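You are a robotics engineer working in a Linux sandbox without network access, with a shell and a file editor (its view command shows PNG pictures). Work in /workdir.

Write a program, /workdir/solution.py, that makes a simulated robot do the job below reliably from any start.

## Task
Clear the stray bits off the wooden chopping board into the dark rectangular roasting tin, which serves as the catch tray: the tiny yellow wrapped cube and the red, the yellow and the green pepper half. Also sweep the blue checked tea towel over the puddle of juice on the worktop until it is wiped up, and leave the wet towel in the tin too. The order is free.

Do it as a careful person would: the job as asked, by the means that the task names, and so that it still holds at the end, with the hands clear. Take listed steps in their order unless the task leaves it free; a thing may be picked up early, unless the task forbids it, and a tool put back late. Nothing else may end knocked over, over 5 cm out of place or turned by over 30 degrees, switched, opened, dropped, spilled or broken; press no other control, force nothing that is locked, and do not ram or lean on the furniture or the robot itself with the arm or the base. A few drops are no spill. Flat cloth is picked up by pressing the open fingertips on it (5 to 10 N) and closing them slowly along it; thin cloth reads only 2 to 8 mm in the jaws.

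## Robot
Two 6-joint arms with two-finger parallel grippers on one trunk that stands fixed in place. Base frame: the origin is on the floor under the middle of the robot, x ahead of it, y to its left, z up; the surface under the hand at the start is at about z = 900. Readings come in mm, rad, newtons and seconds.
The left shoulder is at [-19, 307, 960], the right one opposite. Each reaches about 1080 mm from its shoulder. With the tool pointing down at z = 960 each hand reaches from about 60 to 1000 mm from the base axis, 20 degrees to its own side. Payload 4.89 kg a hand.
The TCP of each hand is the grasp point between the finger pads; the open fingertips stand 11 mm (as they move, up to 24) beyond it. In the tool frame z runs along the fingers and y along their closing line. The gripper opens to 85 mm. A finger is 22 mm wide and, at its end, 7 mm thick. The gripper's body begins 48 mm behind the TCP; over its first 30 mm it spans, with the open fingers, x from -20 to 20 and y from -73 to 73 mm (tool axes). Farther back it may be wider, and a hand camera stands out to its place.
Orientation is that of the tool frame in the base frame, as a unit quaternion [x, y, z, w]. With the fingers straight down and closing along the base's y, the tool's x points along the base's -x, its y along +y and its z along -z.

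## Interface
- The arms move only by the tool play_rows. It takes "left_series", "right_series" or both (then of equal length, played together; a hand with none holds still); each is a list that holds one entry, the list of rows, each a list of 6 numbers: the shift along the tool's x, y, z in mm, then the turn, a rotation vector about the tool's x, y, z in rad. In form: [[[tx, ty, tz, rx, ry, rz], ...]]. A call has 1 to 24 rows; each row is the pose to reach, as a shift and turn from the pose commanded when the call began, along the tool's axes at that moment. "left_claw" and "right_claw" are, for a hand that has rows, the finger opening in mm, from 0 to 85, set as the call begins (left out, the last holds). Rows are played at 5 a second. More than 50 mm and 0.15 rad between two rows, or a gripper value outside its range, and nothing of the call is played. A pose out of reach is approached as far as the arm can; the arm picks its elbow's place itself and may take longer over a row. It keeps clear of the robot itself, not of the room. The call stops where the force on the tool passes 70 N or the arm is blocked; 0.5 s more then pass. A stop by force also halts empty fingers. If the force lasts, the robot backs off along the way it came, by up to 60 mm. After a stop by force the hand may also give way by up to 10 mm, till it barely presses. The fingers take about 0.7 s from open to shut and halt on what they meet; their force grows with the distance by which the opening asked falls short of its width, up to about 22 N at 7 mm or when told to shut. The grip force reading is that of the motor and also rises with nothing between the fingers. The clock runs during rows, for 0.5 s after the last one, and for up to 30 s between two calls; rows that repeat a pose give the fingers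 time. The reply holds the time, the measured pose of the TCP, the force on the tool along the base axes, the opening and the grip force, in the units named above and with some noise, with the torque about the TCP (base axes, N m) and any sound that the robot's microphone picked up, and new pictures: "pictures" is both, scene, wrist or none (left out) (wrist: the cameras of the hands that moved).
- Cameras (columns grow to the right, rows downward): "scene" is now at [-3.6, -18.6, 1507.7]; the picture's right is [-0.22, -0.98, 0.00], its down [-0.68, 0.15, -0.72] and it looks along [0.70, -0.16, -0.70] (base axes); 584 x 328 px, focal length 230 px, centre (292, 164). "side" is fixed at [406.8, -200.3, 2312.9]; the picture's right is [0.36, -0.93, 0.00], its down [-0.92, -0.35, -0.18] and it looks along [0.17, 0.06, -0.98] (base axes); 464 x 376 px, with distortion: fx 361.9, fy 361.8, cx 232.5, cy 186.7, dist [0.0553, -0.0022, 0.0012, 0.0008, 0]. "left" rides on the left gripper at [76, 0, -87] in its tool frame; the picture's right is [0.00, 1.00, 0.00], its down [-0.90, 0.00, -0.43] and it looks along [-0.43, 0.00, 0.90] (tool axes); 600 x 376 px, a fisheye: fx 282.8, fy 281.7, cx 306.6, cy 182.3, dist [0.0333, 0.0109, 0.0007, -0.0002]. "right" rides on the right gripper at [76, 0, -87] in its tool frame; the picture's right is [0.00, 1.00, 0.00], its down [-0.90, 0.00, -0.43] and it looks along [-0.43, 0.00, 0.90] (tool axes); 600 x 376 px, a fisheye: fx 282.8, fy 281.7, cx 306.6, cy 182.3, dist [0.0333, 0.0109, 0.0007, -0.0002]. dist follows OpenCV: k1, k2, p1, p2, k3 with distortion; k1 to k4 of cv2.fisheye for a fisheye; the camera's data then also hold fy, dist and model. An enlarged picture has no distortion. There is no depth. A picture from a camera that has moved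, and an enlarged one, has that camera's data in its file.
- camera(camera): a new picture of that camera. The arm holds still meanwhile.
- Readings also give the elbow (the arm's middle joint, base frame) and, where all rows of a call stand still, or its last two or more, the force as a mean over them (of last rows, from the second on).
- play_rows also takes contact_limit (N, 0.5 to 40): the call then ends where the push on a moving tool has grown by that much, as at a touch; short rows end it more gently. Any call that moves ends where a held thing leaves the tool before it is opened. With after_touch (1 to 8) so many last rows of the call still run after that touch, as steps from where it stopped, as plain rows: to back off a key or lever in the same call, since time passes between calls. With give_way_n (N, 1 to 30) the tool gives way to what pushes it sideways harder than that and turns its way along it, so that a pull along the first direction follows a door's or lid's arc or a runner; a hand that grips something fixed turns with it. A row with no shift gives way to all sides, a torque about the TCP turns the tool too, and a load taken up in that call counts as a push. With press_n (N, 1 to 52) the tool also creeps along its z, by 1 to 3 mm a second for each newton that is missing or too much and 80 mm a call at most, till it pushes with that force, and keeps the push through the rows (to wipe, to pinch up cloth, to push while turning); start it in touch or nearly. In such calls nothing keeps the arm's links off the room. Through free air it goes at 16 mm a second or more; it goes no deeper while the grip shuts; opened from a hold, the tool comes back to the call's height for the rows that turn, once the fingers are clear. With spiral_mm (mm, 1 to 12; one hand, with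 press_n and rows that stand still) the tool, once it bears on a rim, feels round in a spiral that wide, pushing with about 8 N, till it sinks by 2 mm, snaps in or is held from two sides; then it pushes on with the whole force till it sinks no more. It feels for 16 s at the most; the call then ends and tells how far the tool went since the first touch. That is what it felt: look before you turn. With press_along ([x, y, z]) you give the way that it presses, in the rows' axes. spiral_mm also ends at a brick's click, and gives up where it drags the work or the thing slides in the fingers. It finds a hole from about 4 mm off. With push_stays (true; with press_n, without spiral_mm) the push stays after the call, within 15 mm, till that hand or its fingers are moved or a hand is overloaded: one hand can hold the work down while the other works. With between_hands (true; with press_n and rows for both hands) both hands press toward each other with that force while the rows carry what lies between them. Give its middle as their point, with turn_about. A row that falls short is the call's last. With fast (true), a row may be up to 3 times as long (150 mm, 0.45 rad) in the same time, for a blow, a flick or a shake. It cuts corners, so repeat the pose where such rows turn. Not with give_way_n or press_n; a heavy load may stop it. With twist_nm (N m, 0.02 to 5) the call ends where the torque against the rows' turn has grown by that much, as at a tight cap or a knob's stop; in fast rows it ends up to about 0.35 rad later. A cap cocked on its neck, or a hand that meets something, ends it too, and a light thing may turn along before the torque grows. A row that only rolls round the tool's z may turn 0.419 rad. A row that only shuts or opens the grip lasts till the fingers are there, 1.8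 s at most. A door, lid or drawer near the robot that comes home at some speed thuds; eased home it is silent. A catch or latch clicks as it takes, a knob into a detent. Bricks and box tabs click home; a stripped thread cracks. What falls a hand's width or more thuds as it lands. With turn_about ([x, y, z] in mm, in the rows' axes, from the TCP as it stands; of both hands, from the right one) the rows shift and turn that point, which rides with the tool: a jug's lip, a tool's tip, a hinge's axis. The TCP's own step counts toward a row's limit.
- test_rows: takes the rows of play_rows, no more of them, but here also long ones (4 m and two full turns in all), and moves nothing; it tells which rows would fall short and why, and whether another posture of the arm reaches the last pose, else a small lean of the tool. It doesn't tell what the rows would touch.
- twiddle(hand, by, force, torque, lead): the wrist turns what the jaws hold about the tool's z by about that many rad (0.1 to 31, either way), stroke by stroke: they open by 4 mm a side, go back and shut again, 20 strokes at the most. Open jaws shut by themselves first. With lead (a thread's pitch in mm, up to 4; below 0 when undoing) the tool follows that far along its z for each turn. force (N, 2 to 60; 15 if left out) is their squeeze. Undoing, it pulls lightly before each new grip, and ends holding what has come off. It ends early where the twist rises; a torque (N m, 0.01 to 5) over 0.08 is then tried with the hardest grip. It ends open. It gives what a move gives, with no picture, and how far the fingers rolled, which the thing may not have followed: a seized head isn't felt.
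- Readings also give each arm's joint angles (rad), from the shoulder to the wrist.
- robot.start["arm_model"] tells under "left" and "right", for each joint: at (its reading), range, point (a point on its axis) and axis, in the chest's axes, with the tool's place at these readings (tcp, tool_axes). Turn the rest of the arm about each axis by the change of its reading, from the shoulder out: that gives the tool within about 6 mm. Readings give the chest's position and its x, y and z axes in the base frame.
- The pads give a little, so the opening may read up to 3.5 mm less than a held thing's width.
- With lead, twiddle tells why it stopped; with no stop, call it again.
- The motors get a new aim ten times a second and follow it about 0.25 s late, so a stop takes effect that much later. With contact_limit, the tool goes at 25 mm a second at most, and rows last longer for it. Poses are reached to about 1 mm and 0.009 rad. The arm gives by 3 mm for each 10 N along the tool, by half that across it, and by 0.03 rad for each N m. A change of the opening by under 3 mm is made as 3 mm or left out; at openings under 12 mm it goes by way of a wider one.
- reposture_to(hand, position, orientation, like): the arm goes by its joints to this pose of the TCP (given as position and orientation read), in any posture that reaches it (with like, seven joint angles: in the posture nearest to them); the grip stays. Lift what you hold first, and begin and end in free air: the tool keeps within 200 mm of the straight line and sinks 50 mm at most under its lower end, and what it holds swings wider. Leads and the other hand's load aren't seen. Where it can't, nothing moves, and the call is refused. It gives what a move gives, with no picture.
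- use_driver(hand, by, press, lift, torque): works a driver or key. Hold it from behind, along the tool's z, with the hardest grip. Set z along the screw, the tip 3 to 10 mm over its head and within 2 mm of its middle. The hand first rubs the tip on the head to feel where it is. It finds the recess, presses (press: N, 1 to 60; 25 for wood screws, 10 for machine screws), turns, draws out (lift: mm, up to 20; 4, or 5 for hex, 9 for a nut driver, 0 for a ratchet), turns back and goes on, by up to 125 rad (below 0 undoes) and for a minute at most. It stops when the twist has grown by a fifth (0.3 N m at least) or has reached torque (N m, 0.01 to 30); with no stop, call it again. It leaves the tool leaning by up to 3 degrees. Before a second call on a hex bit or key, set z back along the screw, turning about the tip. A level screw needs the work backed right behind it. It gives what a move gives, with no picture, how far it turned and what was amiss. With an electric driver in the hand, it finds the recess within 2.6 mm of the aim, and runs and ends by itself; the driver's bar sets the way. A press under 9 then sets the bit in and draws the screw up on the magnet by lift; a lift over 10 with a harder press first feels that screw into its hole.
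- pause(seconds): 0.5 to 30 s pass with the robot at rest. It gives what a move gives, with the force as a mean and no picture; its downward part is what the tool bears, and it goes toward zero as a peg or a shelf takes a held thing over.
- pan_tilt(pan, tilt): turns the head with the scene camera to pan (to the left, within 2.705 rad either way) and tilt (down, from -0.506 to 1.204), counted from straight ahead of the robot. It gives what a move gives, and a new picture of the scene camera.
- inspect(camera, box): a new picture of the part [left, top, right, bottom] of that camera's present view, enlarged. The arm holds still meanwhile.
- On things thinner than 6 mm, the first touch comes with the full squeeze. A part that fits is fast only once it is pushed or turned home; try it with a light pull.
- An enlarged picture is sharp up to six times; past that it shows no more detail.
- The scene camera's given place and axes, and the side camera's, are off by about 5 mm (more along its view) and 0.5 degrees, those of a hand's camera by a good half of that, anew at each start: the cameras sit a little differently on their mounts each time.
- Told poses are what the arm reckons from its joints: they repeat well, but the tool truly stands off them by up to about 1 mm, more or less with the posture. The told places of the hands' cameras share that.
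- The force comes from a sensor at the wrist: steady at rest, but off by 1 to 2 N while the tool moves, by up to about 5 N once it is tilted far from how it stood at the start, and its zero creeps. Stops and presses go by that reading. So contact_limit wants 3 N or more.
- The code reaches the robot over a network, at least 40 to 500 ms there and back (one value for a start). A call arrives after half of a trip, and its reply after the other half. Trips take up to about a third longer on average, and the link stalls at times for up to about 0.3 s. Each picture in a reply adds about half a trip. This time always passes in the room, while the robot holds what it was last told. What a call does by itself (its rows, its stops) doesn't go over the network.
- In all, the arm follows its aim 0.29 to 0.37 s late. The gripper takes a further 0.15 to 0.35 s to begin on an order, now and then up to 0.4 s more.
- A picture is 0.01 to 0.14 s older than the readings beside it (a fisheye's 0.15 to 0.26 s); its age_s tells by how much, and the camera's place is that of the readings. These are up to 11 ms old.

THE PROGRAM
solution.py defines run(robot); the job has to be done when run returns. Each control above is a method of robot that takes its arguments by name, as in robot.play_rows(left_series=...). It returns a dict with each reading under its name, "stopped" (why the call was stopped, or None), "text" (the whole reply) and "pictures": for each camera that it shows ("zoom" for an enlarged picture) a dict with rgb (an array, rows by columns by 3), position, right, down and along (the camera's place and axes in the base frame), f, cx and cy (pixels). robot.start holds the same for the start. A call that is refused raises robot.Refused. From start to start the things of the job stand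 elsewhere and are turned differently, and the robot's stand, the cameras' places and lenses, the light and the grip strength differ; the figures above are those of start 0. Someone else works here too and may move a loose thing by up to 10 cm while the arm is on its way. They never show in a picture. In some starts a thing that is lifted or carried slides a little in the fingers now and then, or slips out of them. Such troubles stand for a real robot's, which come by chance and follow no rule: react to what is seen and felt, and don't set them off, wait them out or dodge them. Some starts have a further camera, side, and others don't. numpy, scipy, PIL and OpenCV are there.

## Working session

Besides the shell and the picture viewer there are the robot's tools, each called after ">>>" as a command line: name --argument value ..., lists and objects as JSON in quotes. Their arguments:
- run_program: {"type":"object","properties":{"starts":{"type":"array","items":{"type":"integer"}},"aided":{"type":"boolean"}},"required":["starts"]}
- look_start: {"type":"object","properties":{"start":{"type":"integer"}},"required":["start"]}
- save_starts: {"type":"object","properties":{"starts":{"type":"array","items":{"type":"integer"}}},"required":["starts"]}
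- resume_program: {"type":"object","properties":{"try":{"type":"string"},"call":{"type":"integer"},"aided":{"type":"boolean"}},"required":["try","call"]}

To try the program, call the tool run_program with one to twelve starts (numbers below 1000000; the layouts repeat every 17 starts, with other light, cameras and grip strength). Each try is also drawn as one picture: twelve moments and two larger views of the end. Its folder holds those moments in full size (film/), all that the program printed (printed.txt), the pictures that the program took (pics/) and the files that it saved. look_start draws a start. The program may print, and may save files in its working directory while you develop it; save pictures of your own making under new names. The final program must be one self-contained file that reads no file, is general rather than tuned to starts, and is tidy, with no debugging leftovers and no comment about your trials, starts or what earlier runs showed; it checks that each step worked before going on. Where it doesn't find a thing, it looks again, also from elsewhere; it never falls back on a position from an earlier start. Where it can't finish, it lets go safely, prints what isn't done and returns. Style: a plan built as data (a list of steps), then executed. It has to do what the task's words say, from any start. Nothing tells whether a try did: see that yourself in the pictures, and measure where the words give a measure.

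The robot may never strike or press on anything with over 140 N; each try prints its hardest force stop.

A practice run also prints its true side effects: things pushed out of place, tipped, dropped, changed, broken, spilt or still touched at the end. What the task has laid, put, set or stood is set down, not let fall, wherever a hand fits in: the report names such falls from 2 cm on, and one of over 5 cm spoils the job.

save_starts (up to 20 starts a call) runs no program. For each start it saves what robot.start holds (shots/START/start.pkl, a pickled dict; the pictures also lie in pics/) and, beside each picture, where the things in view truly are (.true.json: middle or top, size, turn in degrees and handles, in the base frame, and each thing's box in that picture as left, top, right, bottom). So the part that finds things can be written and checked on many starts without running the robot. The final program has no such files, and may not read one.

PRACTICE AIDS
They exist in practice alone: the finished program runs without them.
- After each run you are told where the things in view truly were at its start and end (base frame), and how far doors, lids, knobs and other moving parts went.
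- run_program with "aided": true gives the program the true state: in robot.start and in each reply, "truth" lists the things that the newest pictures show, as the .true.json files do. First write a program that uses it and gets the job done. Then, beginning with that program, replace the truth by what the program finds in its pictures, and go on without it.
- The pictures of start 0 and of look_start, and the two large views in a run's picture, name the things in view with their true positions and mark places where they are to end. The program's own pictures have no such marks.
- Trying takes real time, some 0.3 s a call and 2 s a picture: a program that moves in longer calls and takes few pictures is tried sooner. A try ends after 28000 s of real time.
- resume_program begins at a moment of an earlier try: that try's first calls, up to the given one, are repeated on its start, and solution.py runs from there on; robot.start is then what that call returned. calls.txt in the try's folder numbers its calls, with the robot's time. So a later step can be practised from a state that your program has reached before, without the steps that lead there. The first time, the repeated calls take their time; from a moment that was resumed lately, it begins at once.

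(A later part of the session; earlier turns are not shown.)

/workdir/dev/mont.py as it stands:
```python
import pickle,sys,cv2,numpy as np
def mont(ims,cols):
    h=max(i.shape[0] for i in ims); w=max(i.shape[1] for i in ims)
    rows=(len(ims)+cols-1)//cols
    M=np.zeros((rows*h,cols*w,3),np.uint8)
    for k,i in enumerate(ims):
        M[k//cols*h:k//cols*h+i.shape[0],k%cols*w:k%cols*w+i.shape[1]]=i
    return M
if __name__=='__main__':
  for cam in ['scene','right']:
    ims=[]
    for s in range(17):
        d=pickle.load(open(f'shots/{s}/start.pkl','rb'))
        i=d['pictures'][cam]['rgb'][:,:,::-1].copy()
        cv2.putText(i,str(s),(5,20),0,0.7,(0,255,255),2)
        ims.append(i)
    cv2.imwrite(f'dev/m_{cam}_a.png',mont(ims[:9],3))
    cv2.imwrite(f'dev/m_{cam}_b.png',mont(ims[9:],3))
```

```bash
cd /workdir && cat dev/p2_job.py
```

```text
# ------------------------------------------------------------------------------ the arm

GRIP_FORCE = 4.5                        # newtons; enough to carry a bit, far too little to crush it
FINGER_STEP = 3.1                       # the gripper makes no smaller change of its opening
RIGHT_SHOULDER = np.array([-19.0, -307.0, 960.0])
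SHOULDER_TO_WRIST, WRIST_TO_TCP = 970.0, 210.0


def within_reach(places, z):
    """Places drawn toward the right shoulder until the hand can point down on them from a height."""
    radius = math.sqrt(SHOULDER_TO_WRIST ** 2 - (z + WRIST_TO_TCP - RIGHT_SHOULDER[2]) ** 2)
    offsets = np.asarray(places, float) - RIGHT_SHOULDER[:2]
    return RIGHT_SHOULDER[:2] + offsets / np.maximum(1, np.linalg.norm(offsets, axis=-1, keepdims=True) / radius)


class Arm:
    """One hand with its camera; poses are those of the TCP in the base frame."""

    def __init__(self, robot, side):
        self.robot, self.side, self.reading = robot, side, robot.start
        self.asked_opening = self.opening
        self.correction = np.zeros(6)
        self.lens = robot.start["pictures"][side]
        self.mount = {axis: self.rotation.inv().apply(self.lens[axis]) for axis in CAMERA_AXES}
        self.camera_offset = self.rotation.inv().apply(self.lens["position"] - self.position)

    @property
    def position(self):
        return np.array(self.reading[f"{self.side}_position"], float)

    @property
    def rotation(self):
        return Rotation.from_quat(self.reading[f"{self.side}_orientation"])

    @property
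    def opening(self):
        return self.reading[f"{self.side}_opening"]

    @property
    def squeeze(self):
        return self.reading[f"{self.side}_grasp_force"]

    @property
    def yaw(self):
        x, y, _ = self.rotation.apply([0, 1, 0])
        return math.atan2(-x, y)

    def play(self, poses, opening=None, **options):
        """Play poses as rows; tells whether they all ran, with the arm keeping up."""
        if opening is not None:
            self.asked_opening = options[f"{self.side}_claw"] = float(np.clip(opening, 0, MAX_OPENING))
        for first in range(0, len(poses), 24):
            back, start = self.rotation.inv(), self.position
            rows = [np.r_[back.apply(position - start), (back * rotation).as_rotvec()].tolist()
                    for position, rotation in poses[first:first + 24]]
            if math.hypot(*rows[0][:3]) > 49 or math.hypot(*rows[0][3:]) > 0.148:
                return False
            self.reading = self.robot.play_rows(**{f"{self.side}_series": [rows]}, **options)
            if self.reading["stopped"]:
                return False
        return True

    def move(self, position, rotation=None, step=40.0, opening=None, settle=0):
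        """Go in a straight line, easing in and out."""
        start, begin = self.position, self.rotation
        shift = np.asarray(position, float) - start
        turn = np.zeros(3) if rotation is None else (begin.inv() * rotation).as_rotvec()
        count = max(1, math.ceil(max(np.linalg.norm(shift) / step, np.linalg.norm(turn) / 0.13)))
        speeds = np.r_[0.35, 0.7, np.ones(count - 1), 0.7, 0.35] if count > 1 else np.ones(2)
        shares = np.r_[np.cumsum(speeds) / speeds.sum(), np.ones(settle)]
        return self.play([(start + shift * s, begin * Rotation.from_rotvec(turn * s)) for s in shares], opening)

    def rise(self, z, step=30.0):
        """Draw back along the fingers to a height, if the hand is below it."""
        axis, missing = self.rotation.apply([0, 0, 1]), z - self.position[2]
        return missing < 5 or self.move(self.position + axis * missing / axis[2], step=step)

    def feel_down(self, place, z, rotation, slow=14):
        """Go down to a place, slowly at the end; tells whether the height was reached without a touch."""
        start = self.position
        shift = np.array([*place[:2], min(z, start[2] - 1)]) - start
        drop = -shift[2]
        quick = max(0, drop - slow)
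        depths = np.r_[np.linspace(0, quick, math.ceil(quick / 20) + 1)[1:],
                       np.linspace(quick, drop, math.ceil((drop - quick) / 2) + 1)[1:]]
        return self.play([(start + shift * depth / drop, rotation) for depth in depths], contact_limit=4)

    def set_fingers(self, opening, rows=1, **options):
        return self.play([(self.position, self.rotation)] * rows, opening, **options)

    def close_gently(self, width):
        """Close step by step on a thing of about this width; tells whether the fingers came to press on it."""
        while self.squeeze < GRIP_FORCE and self.asked_opening > max(width - 16, 6):
            self.set_fingers(self.asked_opening - FINGER_STEP * (2 if self.asked_opening > width + 5 else 1))
        return self.squeeze >= GRIP_FORCE

    def rub(self, place, force):
        """Slide to a place on a level surface, pressing on it."""
        count = max(2, math.ceil(distance(self.position, place) / 16))
        points = np.linspace(self.position[:2], place, count + 1)[1:]
        rotation = attitude(self.yaw)
        return all(self.play([(np.array([*point, self.position[2]]), rotation) for point in part], press_n=force)
                   for part in np.array_split(points, math.ceil(count / 24)))

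    def seen_by_hand(self, picture):
        return remounted({**picture, "hand": (self.position, self.rotation, self.opening)}, self.correction)

    def wide_picture(self):
        return self.seen_by_hand(self.robot.camera(camera=self.side)["pictures"][self.side])

    def close_picture(self, centre, radius):
        """An enlarged picture of a level disc."""
        camera = {**self.lens, **{axis: self.rotation.apply(way) for axis, way in self.mount.items()},
                  "position": self.position + self.rotation.apply(self.camera_offset)}
        rim = np.asarray(centre, float) + [[*radius * unit(k * math.pi / 6), 0] for k in range(12)]
        rows, columns = self.lens["rgb"].shape[:2]
        u, v = project(camera, rim)
        left, top = int(np.clip(u.min(), 0, columns - 41)), int(np.clip(v.min(), 0, rows - 41))
        box = [left, top, int(np.clip(u.max(), left + 40, columns - 1)), int(np.clip(v.max(), top + 40, rows - 1))]
        return self.seen_by_hand(self.robot.inspect(camera=self.side, box=box)["pictures"]["zoom"])


# ------------------------------------------------------------------------------ the job

TOWEL = "towel"
CARRY_HEIGHT = 120.0                    # of the TCP over the worktop; takes a bit over the tin's rim
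HOVER_HEIGHT = 145.0
FOLDED_TOWEL_LIFT, LOOSE_TOWEL_LIFT = 320.0, 460.0
FOLDED_TOWEL_AREA = 58000.0
CLOTH_OPENING = (1.5, 24.0)
PINCH_FORCE, WIPE_FORCE = 7.0, 6.0
TRACE_OF_JUICE = 40.0                   # square millimetres
OPEN_ABOVE = 640.0                      # farther ahead than this, wall cupboards hang over the worktop
LOOKOUTS = (                            # TCP and lean for pictures of the right hand's workspace
    ((400, -460, 1320), 0.0),
    ((540, -460, 1280), 0.3),
    ((420, -150, 1300), 0.1),
    ((420, -740, 1280), 0.1),
    ((560, -200, 1260), 0.3),
    ((520, -680, 1220), 0.3),
)


class Unfinished(Exception):
    """A step could not be brought to its end."""


class Job:
    def __init__(self, robot):
        self.robot = robot
        self.arm = Arm(robot, "right")
        self.worktop = WORKTOP_Z
        self.tin = self.board = self.puddle = None
        self.head_shift = np.zeros(2)       # from the head camera's measure of the tin to the hand camera's
        self.last_seen = {}                 # place of each bit and of the towel
        self.stowed = {}                    # place of each bit in the tin, along the tin's own axes
        self.look_alikes = {}               # for each bit, points of its colour that belong to other things
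        self.holding = None
        self.towel_lift = FOLDED_TOWEL_LIFT
        self.worktop_dry = self.towel_stowed = False

    # ---- moving and looking

    def travel(self, position, rotation, opening=None):
        """Take the hand somewhere, above the things on the worktop, and let it come to rest."""
        self.arm.rise(self.worktop + CARRY_HEIGHT)
        self.arm.move(position, rotation, opening=opening, settle=1)
        if math.dist(self.arm.position, position) > 3:
            self.arm.move(position, rotation, settle=1)
        return math.dist(self.arm.position, position) < 6

    def let_go(self):
        """Open the fingers where they are and draw the hand back."""
        self.arm.set_fingers(60 if self.holding == TOWEL else self.arm.opening + 16, rows=3)
        self.last_seen[self.holding], self.holding = self.arm.position[:2], None
        self.arm.rise(self.worktop + CARRY_HEIGHT, step=20)

    def free_the_hand(self):
        """Lower whatever is held until it rests on something, and leave it there."""
        if self.holding:
            self.arm.feel_down(self.arm.position, self.worktop + 22, self.arm.rotation, slow=60)
            self.let_go()

    def look_over(self, place, radius, height=330.0, lean=0.0, yaw=0.0):
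        """A picture of a place from above; for a far place the hand stays back and leans."""
        centre = np.array([*place[:2], self.worktop + 20])
        if lean >= 0:
            lean = max(lean, min(0.35, (math.hypot(*place[:2]) - 860) / 400))
        rotation = attitude(yaw, lean)
        self.travel(centre - rotation.apply([0, 0, height]), rotation, None if self.holding else MAX_OPENING)
        return self.arm.close_picture(centre, radius)

    def lookout_pictures(self):
        for position, lean in LOOKOUTS:
            self.travel(position, attitude(0, lean), MAX_OPENING)
            yield self.arm.wide_picture(), (position[0] + 60, position[1])

    def note_tin(self, tin):
        """Take a new measure of the tin, and tell how far it has moved."""
        turn = half_turn(tin.angle - self.tin.angle)
        moved = distance(tin.centre, self.tin.centre) + abs(turn) * TIN_SIZE[1] / 2
        self.tin = Rectangle(tin.centre, self.tin.angle + turn, TIN_SIZE)
        return moved

    def look_at_tin(self):
        """Measure the tin in a picture from right above it, and give that picture."""
        for lean in (0.0, 0.0, 0.25, -0.2):
            picture = self.look_over(self.tin.centre, 250, lean=lean)
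            tin = find_tin(picture, self.tin.centre, 330, self.worktop)
            if tin and self.note_tin(tin) < 40:
                return picture
        raise Unfinished("the tin could not be measured")

    def tin_by_head(self):
        picture = self.robot.camera(camera="scene")["pictures"]["scene"]
        tin = find_tin(picture, self.tin.centre, 330, self.worktop)
        return tin and Rectangle(tin.centre + self.head_shift, tin.angle, TIN_SIZE)

    def tin_has_moved(self):
        """With the hand busy, let the head camera follow the tin."""
        tin = self.tin_by_head()
        if tin and (distance(tin.centre, self.tin.centre) > 16 or abs(half_turn(tin.angle - self.tin.angle)) > 0.15):
            self.note_tin(tin)
            return True
        return False

    def in_tin(self, place):
        return self.tin.depth(place) > 15

    def support_at(self, place):
        if self.tin.depth(place) > 0:
            return self.worktop + TIN_FLOOR
        return self.worktop + (BOARD_HEIGHT if self.board.depth(place) > 0 else 0)

    def is_look_alike(self, bit):
        points = self.look_alikes.get(bit.name, [])
        return (len(points) > 0 and np.linalg.norm(points - bit.centre, axis=1).min() < 28
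                and not self.in_tin(bit.centre) and self.board.depth(bit.centre) < 5)

    def bits_in(self, picture, place, radius):
        """Of each kind, the likeliest bit in a picture: of full size, and near where it was last seen."""
        def strayed(bit):
            return distance(bit.centre, self.last_seen.get(bit.name, self.board.centre))

        view = TopView(picture, place, radius, self.worktop + BOARD_HEIGHT)
        bits = [bit for bit in find_bits(view, self.support_at)
                if (bit.full_size or strayed(bit) < 100) and not self.is_look_alike(bit)]
        return {bit.name: bit for bit in sorted(bits, key=lambda bit: (bit.full_size, -strayed(bit)))}

    # ---- preparation

    def park_left_hand(self):
        left = Arm(self.robot, "left")
        aside = [380, max(300, left.position[1]), 1290]
        if not any(left.move(aside) and math.dist(left.position, aside) < 30 for _ in range(2)):
            raise Unfinished("the left hand is blocked")

    def survey(self):
        for picture, near in self.lookout_pictures():
            self.tin = self.tin or find_tin(picture, near, 520, self.worktop)
            self.board = self.board or find_board(picture, near, 520, self.worktop)
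            self.puddle = self.puddle or find_puddle(picture, near, 520, self.worktop)
            towel = find_towel(picture, near, 520, self.worktop + 10)
            if towel:
                self.last_seen[TOWEL] = towel.centre
            if self.tin and self.board and self.puddle and TOWEL in self.last_seen:
                return
        if not (self.tin and self.board):
            raise Unfinished("the tin or the board is nowhere to be seen")

    def calibrate_camera(self):
        """Look at the stone round the puddle from several sides, which also outlines the puddle."""
        if self.puddle is None:
            raise Unfinished("no open stretch of worktop is known")
        centre = self.puddle.centre
        pictures = [self.look_over(centre, 150, height, lean, yaw)
                    for height, lean, yaw in ((230, 0, 0), (200, 0, -1.1), (200, -0.35, 0), (260, 0.2, 1.1))]
        result = calibrate(pictures, centre, self.worktop)
        if result is None:
            raise Unfinished("the views of the worktop do not agree")
        self.arm.correction, self.worktop = result
        picture = remounted(pictures[0], self.arm.correction)
        self.puddle = find_puddle(picture, centre, 150, self.worktop) or self.puddle

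    def measure_tin(self):
        """Measure the tin with the hand camera, and turn the head to keep watch on it."""
        self.look_at_tin()
        x, y = self.tin.centre
        eye = self.robot.start["pictures"]["scene"]["position"]
        self.robot.pan_tilt(pan=math.atan2(y, x), tilt=min(1.2, math.atan2(eye[2] - self.worktop, math.hypot(x, y))))
        tin = self.tin_by_head()
        if tin and distance(tin.centre, self.tin.centre) < 25:
            self.head_shift = self.tin.centre - tin.centre

    def look_at_board(self, lean=0.0):
        """Outline the board; gives its top view and the bits that lie on it."""
        picture = self.look_over(self.board.centre, 260, lean=lean)
        self.board = find_board(picture, self.board.centre, 330, self.worktop) or self.board
        view = TopView(picture, self.board.centre, 300, self.worktop + BOARD_HEIGHT)
        bits = find_bits(view, self.support_at)
        return view, [bit for bit in bits if bit.full_size and self.board.depth(bit.centre) > 0]
< truncated lines 304-345 >
...      """Hover over a bit and correct the grasp from there; gives bit and grasp once they agree."""
        grasp = plan_grasp(bit, self.board, self.tin, failures)
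        for _ in range(4):
            if not self.travel(grasp.approach(self.worktop + HOVER_HEIGHT), grasp.rotation, grasp.opening):
                break
            picture = self.arm.close_picture([*bit.centre, bit.support + 15], 105)
            bit = self.bits_in(picture, bit.centre, 125).get(bit.name)
            if bit is None:
                break
            self.last_seen[bit.name] = bit.centre
            before, grasp = grasp, plan_grasp(bit, self.board, self.tin, failures, grasp.yaw)
            turn = (before.rotation.inv() * grasp.rotation).magnitude()
            if distance(grasp.centre, before.centre) < 12 and turn < 0.35:
                return bit, grasp
        return None, grasp

    def pick(self, bit, failures):
        """Grip and lift a bit; gives the height of the TCP over the bit's underside, or None."""
        arm = self.arm
        bit, grasp = self.aim(bit, failures)
        failures.append(grasp)
        if bit is None:
            return None
        arm.move(grasp.approach(arm.position[2] - 15), grasp.rotation, opening=grasp.opening)
        if not arm.feel_down(grasp.approach(grasp.z), grasp.z, grasp.rotation):
            if arm.position[2] > grasp.z + 3 + 2 * len(failures):
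                return None
            arm.move(grasp.approach(arm.position[2] + 3))
        self.holding = bit.name
        if not arm.close_gently(grasp.width) or arm.opening < grasp.width - 14:
            self.let_go()
            return None
        grip_height = arm.position[2] - bit.support
        if grasp.lean:
            arm.move(arm.position + [*28 * self.tin.outward(bit.centre), 32], step=8)
        return grip_height if self.carry_bit(arm.position[:2], grasp.rotation, 18) else None

    def holds_bit(self):
        """Tighten a grip that has slackened, and open the hand if the bit has left it."""
        if self.arm.squeeze < 2.5 and (self.arm.squeeze < 0.8 or not self.arm.close_gently(self.arm.opening + 6)):
            self.let_go()
        return self.holding is not None

    def carry_bit(self, place, rotation, step):
        """Take the held bit over a place; tells whether it is still held."""
        for _ in range(3):
            arrived = self.arm.move([*place, self.worktop + CARRY_HEIGHT], rotation, step)
            if not self.holds_bit():
                return False
            if arrived:
                return True
        raise Unfinished("the hand is blocked")

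    def free_place_in_tin(self):
        """A place on the tin's floor, clear of the bits that lie there and if possible of the middle."""
        taken = [place for name, place in self.stowed.items() if name != self.holding]
        places = [(along, across) for along in (-86, -43, 0, 43, 86) for across in (-44, 0, 44)]
        return self.tin.to_base(max(places, key=lambda place: 0.1 * abs(place[0]) + 0.05 * abs(place[1])
                                    + min([85] + [distance(place, other) for other in taken])))

    def set_down(self, grip_height):
        """Lower the held bit into the tin until it rests there; tells whether it got that far."""
        arm, floor = self.arm, self.worktop + TIN_FLOOR + grip_height
        tin_in_doubt = True
        for _ in range(5):
            place, rotation = self.free_place_in_tin(), attitude(half_turn(self.tin.angle - math.pi / 2))
            if not self.carry_bit(place, rotation, 28):
                return False
            if tin_in_doubt and self.tin_has_moved():
                continue
            arm.feel_down(place, floor - 6, rotation, slow=26)
            if arm.position[2] < floor + 30 or not tin_in_doubt:
                self.let_go()
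                return True
            if not self.holds_bit():
                return False
            self.look_at_tin()
            tin_in_doubt = False
        raise Unfinished("the tin could not be reached")

    def count_bits_in_tin(self):
        """Look into the tin, and note which bits lie there."""
        bits = self.bits_in(self.look_at_tin(), self.tin.centre, 240)
        inside = {name: bit.centre for name, bit in bits.items() if self.in_tin(bit.centre)}
        self.last_seen.update(inside)
        self.stowed.update({name: self.tin.to_local(place) for name, place in inside.items()})
        return inside

    def check_board(self):
        for bit in self.look_at_board()[1]:
            self.last_seen[bit.name] = bit.centre
            self.clear(bit.name)

    def check_tin(self):
        inside = self.count_bits_in_tin()
        for name in KINDS:
            if name not in inside:
                self.clear(name)

    # ---- the towel

    def locate_towel(self):
        """Look for the towel where it was last seen, else all round, until it lies in the middle of the view."""
        for _ in range(5):
            last = self.last_seen.get(TOWEL)
            towel = None if last is None else find_towel(self.look_over(last, 270), last, 380, self.worktop + 10)
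            if towel and distance(towel.centre, last) < 30:
                return towel
            sightings = (find_towel(picture, near, 520, self.worktop + 10) for picture, near in self.lookout_pictures())
            towel = towel or next(filter(None, sightings), None)
            if towel is None:
                break
            self.last_seen[TOWEL] = towel.centre
        raise Unfinished("the towel is nowhere to be seen")

    def choose_pinch(self, towel, tried):
        """A place in reach near the towel's middle, away from its hem, the tin's wall and the bits; and a yaw."""
        points = towel.points
        cost = (np.linalg.norm(points - towel.centre, axis=1)
                + 8 * np.linalg.norm(points - within_reach(points, self.worktop + HOVER_HEIGHT), axis=1)
                + 4 * np.maximum(0, 45 - towel.view.room(towel.mask)[towel.mask])
                + 6 * np.maximum(0, 80 - np.abs(self.tin.depth(points))))
        for other, gap in [(self.tin.to_base(p), 85) for p in self.stowed.values()] + [(p, 25) for p in tried]:
            cost += 5 * np.maximum(0, gap - np.linalg.norm(points - other, axis=1))
        place = points[cost.argmin()]
        if self.tin.depth(place) < -120:
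            return place, towel.angle
        to_end, to_side = np.array(TIN_SIZE) / 2 - np.abs(self.tin.to_local(place))
        return place, half_turn(self.tin.angle + (0 if to_end < to_side else math.pi / 2))

    def towel_still_lies(self, towel, place):
        """Whether, seen from the hovering hand, the hem is about as far from a place as it was."""
        view = TopView(self.arm.wide_picture(), place, 240, towel.view.z, 2.0)
        to_hem = view.sample(view.room(cloth_mask(view) | view.grow(~view.valid, 8)), place[None])[0]
        return to_hem > 0.8 * towel.view.sample(towel.view.room(towel.mask), place[None])[0] - 10

    def pinch_towel(self):
        arm, tried, towel = self.arm, [], None
        self.towel_stowed = False
        for _ in range(7):
            before, towel = towel, self.locate_towel()
            seen_twice = before is not None and distance(before.centre, towel.centre) < 20
            place, yaw = self.choose_pinch(towel, tried)
            self.travel([*place, self.worktop + HOVER_HEIGHT], attitude(yaw), MAX_OPENING)
            if not (seen_twice or self.towel_still_lies(towel, place)):
                continue
            tried.append(place)
            arm.feel_down(place, self.worktop + 8, attitude(yaw))
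            self.holding = TOWEL
            for share in np.linspace(0, 1, 20 if self.in_tin(place) else 7):
                arm.set_fingers(np.interp(share, [0, 0.5, 1], [MAX_OPENING, 48, 0]), rows=4, press_n=PINCH_FORCE)
                if arm.squeeze > 12 and arm.opening > CLOTH_OPENING[1]:
                    break
            if CLOTH_OPENING[0] < arm.opening < CLOTH_OPENING[1]:
                folded = towel.view.area(towel.mask) > FOLDED_TOWEL_AREA and distance(place, towel.centre) < 30
                self.towel_lift = FOLDED_TOWEL_LIFT if folded else LOOSE_TOWEL_LIFT
                return
            self.let_go()
        raise Unfinished("the towel could not be picked up")

    def holds_towel(self):
        """Open the hand if the towel has left it."""
        if self.holding and self.arm.reading["stopped"]:
            self.arm.set_fingers(0, rows=3)
        if self.holding and self.arm.opening < CLOTH_OPENING[0]:
            self.let_go()
        return self.holding is not None

    def carry_towel(self, place, yaw):
        """Lift the towel clear and take it over a place; tells whether it is still held."""
        arm, z = self.arm, self.worktop + self.towel_lift
        x, y, height = arm.position
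        legs = [((min(x, OPEN_ABOVE), y), arm.yaw)] if height < z - 20 else []
        for goal, heading in legs + [(place, yaw)]:
            for _ in range(3):
                arrived = arm.move([*within_reach(goal, z), z], attitude(heading), step=22, settle=2)
                if not self.holds_towel():
                    return False
                if arrived:
                    break
        return True

    def way_is_clear(self, start, end):
        """Whether the hand can slide along the worktop without meeting the tin or the board."""
        points = np.linspace(start[:2], end[:2], 30)
        return self.tin.depth(points).max() < -TIN_HANDLE - 40 and self.board.depth(points).max() < -40

    def sweep_puddle(self):
        """Press the held towel to and fro over the puddle, lane by lane; tells whether it is still held."""
        arm = self.arm
        self.tin_has_moved()
        (near, right), (far, left) = self.puddle.points.min(axis=0), self.puddle.points.max(axis=0)
        lanes = np.linspace(right + 14, left - 14, max(2, math.ceil((left - right - 28) / 32) + 1))
        strokes = [(np.array([far + 35, y]), np.array([near - 15, y])) for y in lanes]
        ends = [end for stroke in strokes if self.way_is_clear(*stroke) for end in stroke]
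        if not ends:
            raise Unfinished("there is no room to wipe")
        if arm.position[2] > self.worktop + 60 or not self.way_is_clear(arm.position, ends[0]):
            if not self.carry_towel(ends[0], 0.0):
                return False
            arm.move([*ends[0], self.worktop + 130], step=18)
            arm.feel_down(ends[0], self.worktop + 22, attitude(), slow=30)
        for end in ends + [ends[0]]:
            arm.rub(end, WIPE_FORCE)
            if not self.holds_towel():
                return False
        return True

    def puddle_is_gone(self):
        """Look at the puddle's place: from near by, or with the towel in hand from where the hand is."""
        centre = [*self.puddle.centre, self.worktop]
        picture = self.arm.close_picture(centre, 130) if self.holding else self.look_over(centre, 130, 230)
        wet = juice_left(picture, self.puddle)
        self.worktop_dry = wet is not None and wet < TRACE_OF_JUICE
        return self.worktop_dry

    def wipe(self):
        if self.puddle is None:
            self.survey()
        if self.puddle is None:
            raise Unfinished("the puddle is nowhere to be seen")
        for _ in range(5):
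            if not self.holds_towel():
                self.pinch_towel()
            if self.sweep_puddle():
                self.carry_towel(self.tin.centre, 0.0)
                if self.puddle_is_gone():
                    return
        raise Unfinished("juice is left on the worktop")

    def towel_is_in_tin(self):
        picture = self.look_over(self.tin.centre, 270)
        self.note_tin(find_tin(picture, self.tin.centre, 330, self.worktop) or self.tin)
        towel = find_towel(picture, self.tin.centre, 300, self.worktop + TIN_HEIGHT)
        self.towel_stowed = towel is not None and towel.view.area(self.tin.depth(towel.points) < -4) < 300
        return self.towel_stowed

    def stow_towel(self):
        arm = self.arm
        for _ in range(7):
            if not self.holds_towel():
                if self.towel_is_in_tin():
                    return
                self.pinch_towel()
            yaw = half_turn(self.tin.angle - 0.6) + 0.6
            if not self.carry_towel(self.tin.centre, yaw) or self.tin_has_moved():
                continue
            arm.move([*self.tin.centre, self.worktop + 130], attitude(yaw), step=18)
            if self.holds_towel():
                arm.feel_down(self.tin.centre, self.worktop + 35, attitude(yaw), slow=24)
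                self.let_go()
                arm.rise(self.worktop + 220)
        raise Unfinished("the towel does not lie all in the tin")

    # ---- the end

    def check_worktop(self):
        if self.puddle is None:
            raise Unfinished("the puddle was not found")
        if not self.puddle_is_gone():
            self.wipe()
            self.stow_towel()

    def withdraw(self):
        x, y, _ = self.arm.position
        if not self.travel([min(x, OPEN_ABOVE), y, self.worktop + 350], attitude(), MAX_OPENING):
            raise Unfinished("the hand is blocked")

    def left_to_do(self):
        """The parts of the job that no picture has shown done."""
        seen = {f"the {name} in the tin": name in self.stowed for name in KINDS}
        seen.update({"the puddle wiped up": self.worktop_dry, "the towel in the tin": self.towel_stowed})
        return [part for part, done in seen.items() if not done]


@dataclass
class Step:
    title: str
    action: Callable
    essential: bool = False             # without it no later step can be done


def make_plan(job):
    return [
        Step("move the left hand aside", job.park_left_hand, essential=True),
        Step("find the things", job.survey, essential=True),
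        Step("calibrate the hand camera", job.calibrate_camera),
        Step("measure the tin", job.measure_tin, essential=True),
        Step("find the bits on the board", job.measure_board),
        *[Step(f"put the {name} in the tin", partial(job.clear, name)) for name in KINDS],
        Step("see that the board is clear", job.check_board),
        Step("see that all the bits lie in the tin", job.check_tin),
        Step("wipe up the puddle", job.wipe),
        Step("lay the towel in the tin", job.stow_towel),
        Step("see that the worktop is dry", job.check_worktop),
        Step("withdraw the hand", job.withdraw),
    ]


def run(robot):
    job = Job(robot)
    for step in make_plan(job):
        try:
            step.action()
        except Exception as trouble:
            print(f"Could not {step.title}: {trouble}")
            with suppress(robot.Refused):
                job.free_the_hand()
            if step.essential:
                break
    undone = job.left_to_do()
    print("Not done: " + "; ".join(undone) if undone else "The job is done.")
```

```bash
cd /workdir && sed -n 298,350p dev/p2_job.py
```

```text
        """Outline the board; gives its top view and the bits that lie on it."""
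        picture = self.look_over(self.board.centre, 260, lean=lean)
        self.board = find_board(picture, self.board.centre, 330, self.worktop) or self.board
        view = TopView(picture, self.board.centre, 300, self.worktop + BOARD_HEIGHT)
        bits = find_bits(view, self.support_at)
        return view, [bit for bit in bits if bit.full_size and self.board.depth(bit.centre) > 0]

    def measure_board(self):
        """Note where the bits lie, and what else has their colours."""
        for lean in (0.0, 0.25):
            view, bits = self.look_at_board(lean)
            masks = colour_masks(view)
            masks["wrapper"] |= masks["yellow"]
            for bit in bits:
                others = masks[KINDS[bit.name].colour] & (self.board.depth(view.xy) < 0) & ~view.grow(bit.mask, 5)
                self.last_seen[bit.name], self.look_alikes[bit.name] = bit.centre, view.xy[others]
            if all(name in self.last_seen for name in KINDS):
                return

    # ---- the bits

    def clear(self, name):
        failures = []
        self.stowed.pop(name, None)
        for _ in range(7):
            bit = self.locate_bit(name)
            if self.in_tin(bit.centre):
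                self.stowed[name] = self.tin.to_local(bit.centre)
                return
            grip_height = self.pick(bit, failures)
            if grip_height and self.set_down(grip_height) and name in self.count_bits_in_tin():
                return
        raise Unfinished(f"the {name} could not be moved")

    def locate_bit(self, name):
        """Look for a bit where it was last seen, then on the board and in the tin, then all round."""
        last = self.last_seen.get(name, self.board.centre)
        views = [(last, 0.0), (self.board.centre, 0.0), (self.tin.centre, 0.0), (last, -0.5), (last, 0.3)]
        views += [(last + 200 * unit(k * math.pi / 2), 0.2) for k in range(4)]
        for place, lean in views:
            bit = self.bits_in(self.look_over(place, 230, lean=lean), place, 240).get(name)
            if bit:
                self.last_seen[name] = bit.centre
                return bit
        raise Unfinished(f"the {name} is nowhere to be seen")

    def aim(self, bit, failures):
        """Hover over a bit and correct the grasp from there; gives bit and grasp once they agree."""
        grasp = plan_grasp(bit, self.board, self.tin, failures)
        for _ in range(4):
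            if not self.travel(grasp.approach(self.worktop + HOVER_HEIGHT), grasp.rotation, grasp.opening):
                break
            picture = self.arm.close_picture([*bit.centre, bit.support + 15], 105)
```

```bash
cd /workdir && cat dev/p1_vision.py dev/p2_job.py > solution.py && python -m py_compile solution.py && (python -m pyflakes solution.py 2>/dev/null; true) && wc -l solution.py && awk 'length>120' solution.py | wc -l && grep -n "open(\|pickle\|trace\|truth\|imwrite\|savez" solution.py; cp solution.py dev/solution_v016.py; cat dev/endm.py
```

```text
1182 solution.py
0
# for each run: puddle before, puddle place at the end, tin at the end (from the program's own zoom pictures)
import sys,glob,cv2; sys.path.insert(0,'/workdir/dev')
from mont import mont
ims=[]
for r in sorted(glob.glob(f'runs/{sys.argv[1]}_start*'),key=lambda r:int(r.split('start')[1])):
    z=sorted(glob.glob(r+'/pics/*zoom.png'))
    for f in (z[0],z[-1],z[-2]):
        im=cv2.resize(cv2.imread(f),(200,200),interpolation=cv2.INTER_AREA); cv2.putText(im,r.split('start')[1],(4,14),0,0.5,(0,255,255),1); ims.append(im)
cv2.imwrite('dev/v.png',mont(ims,9))
```

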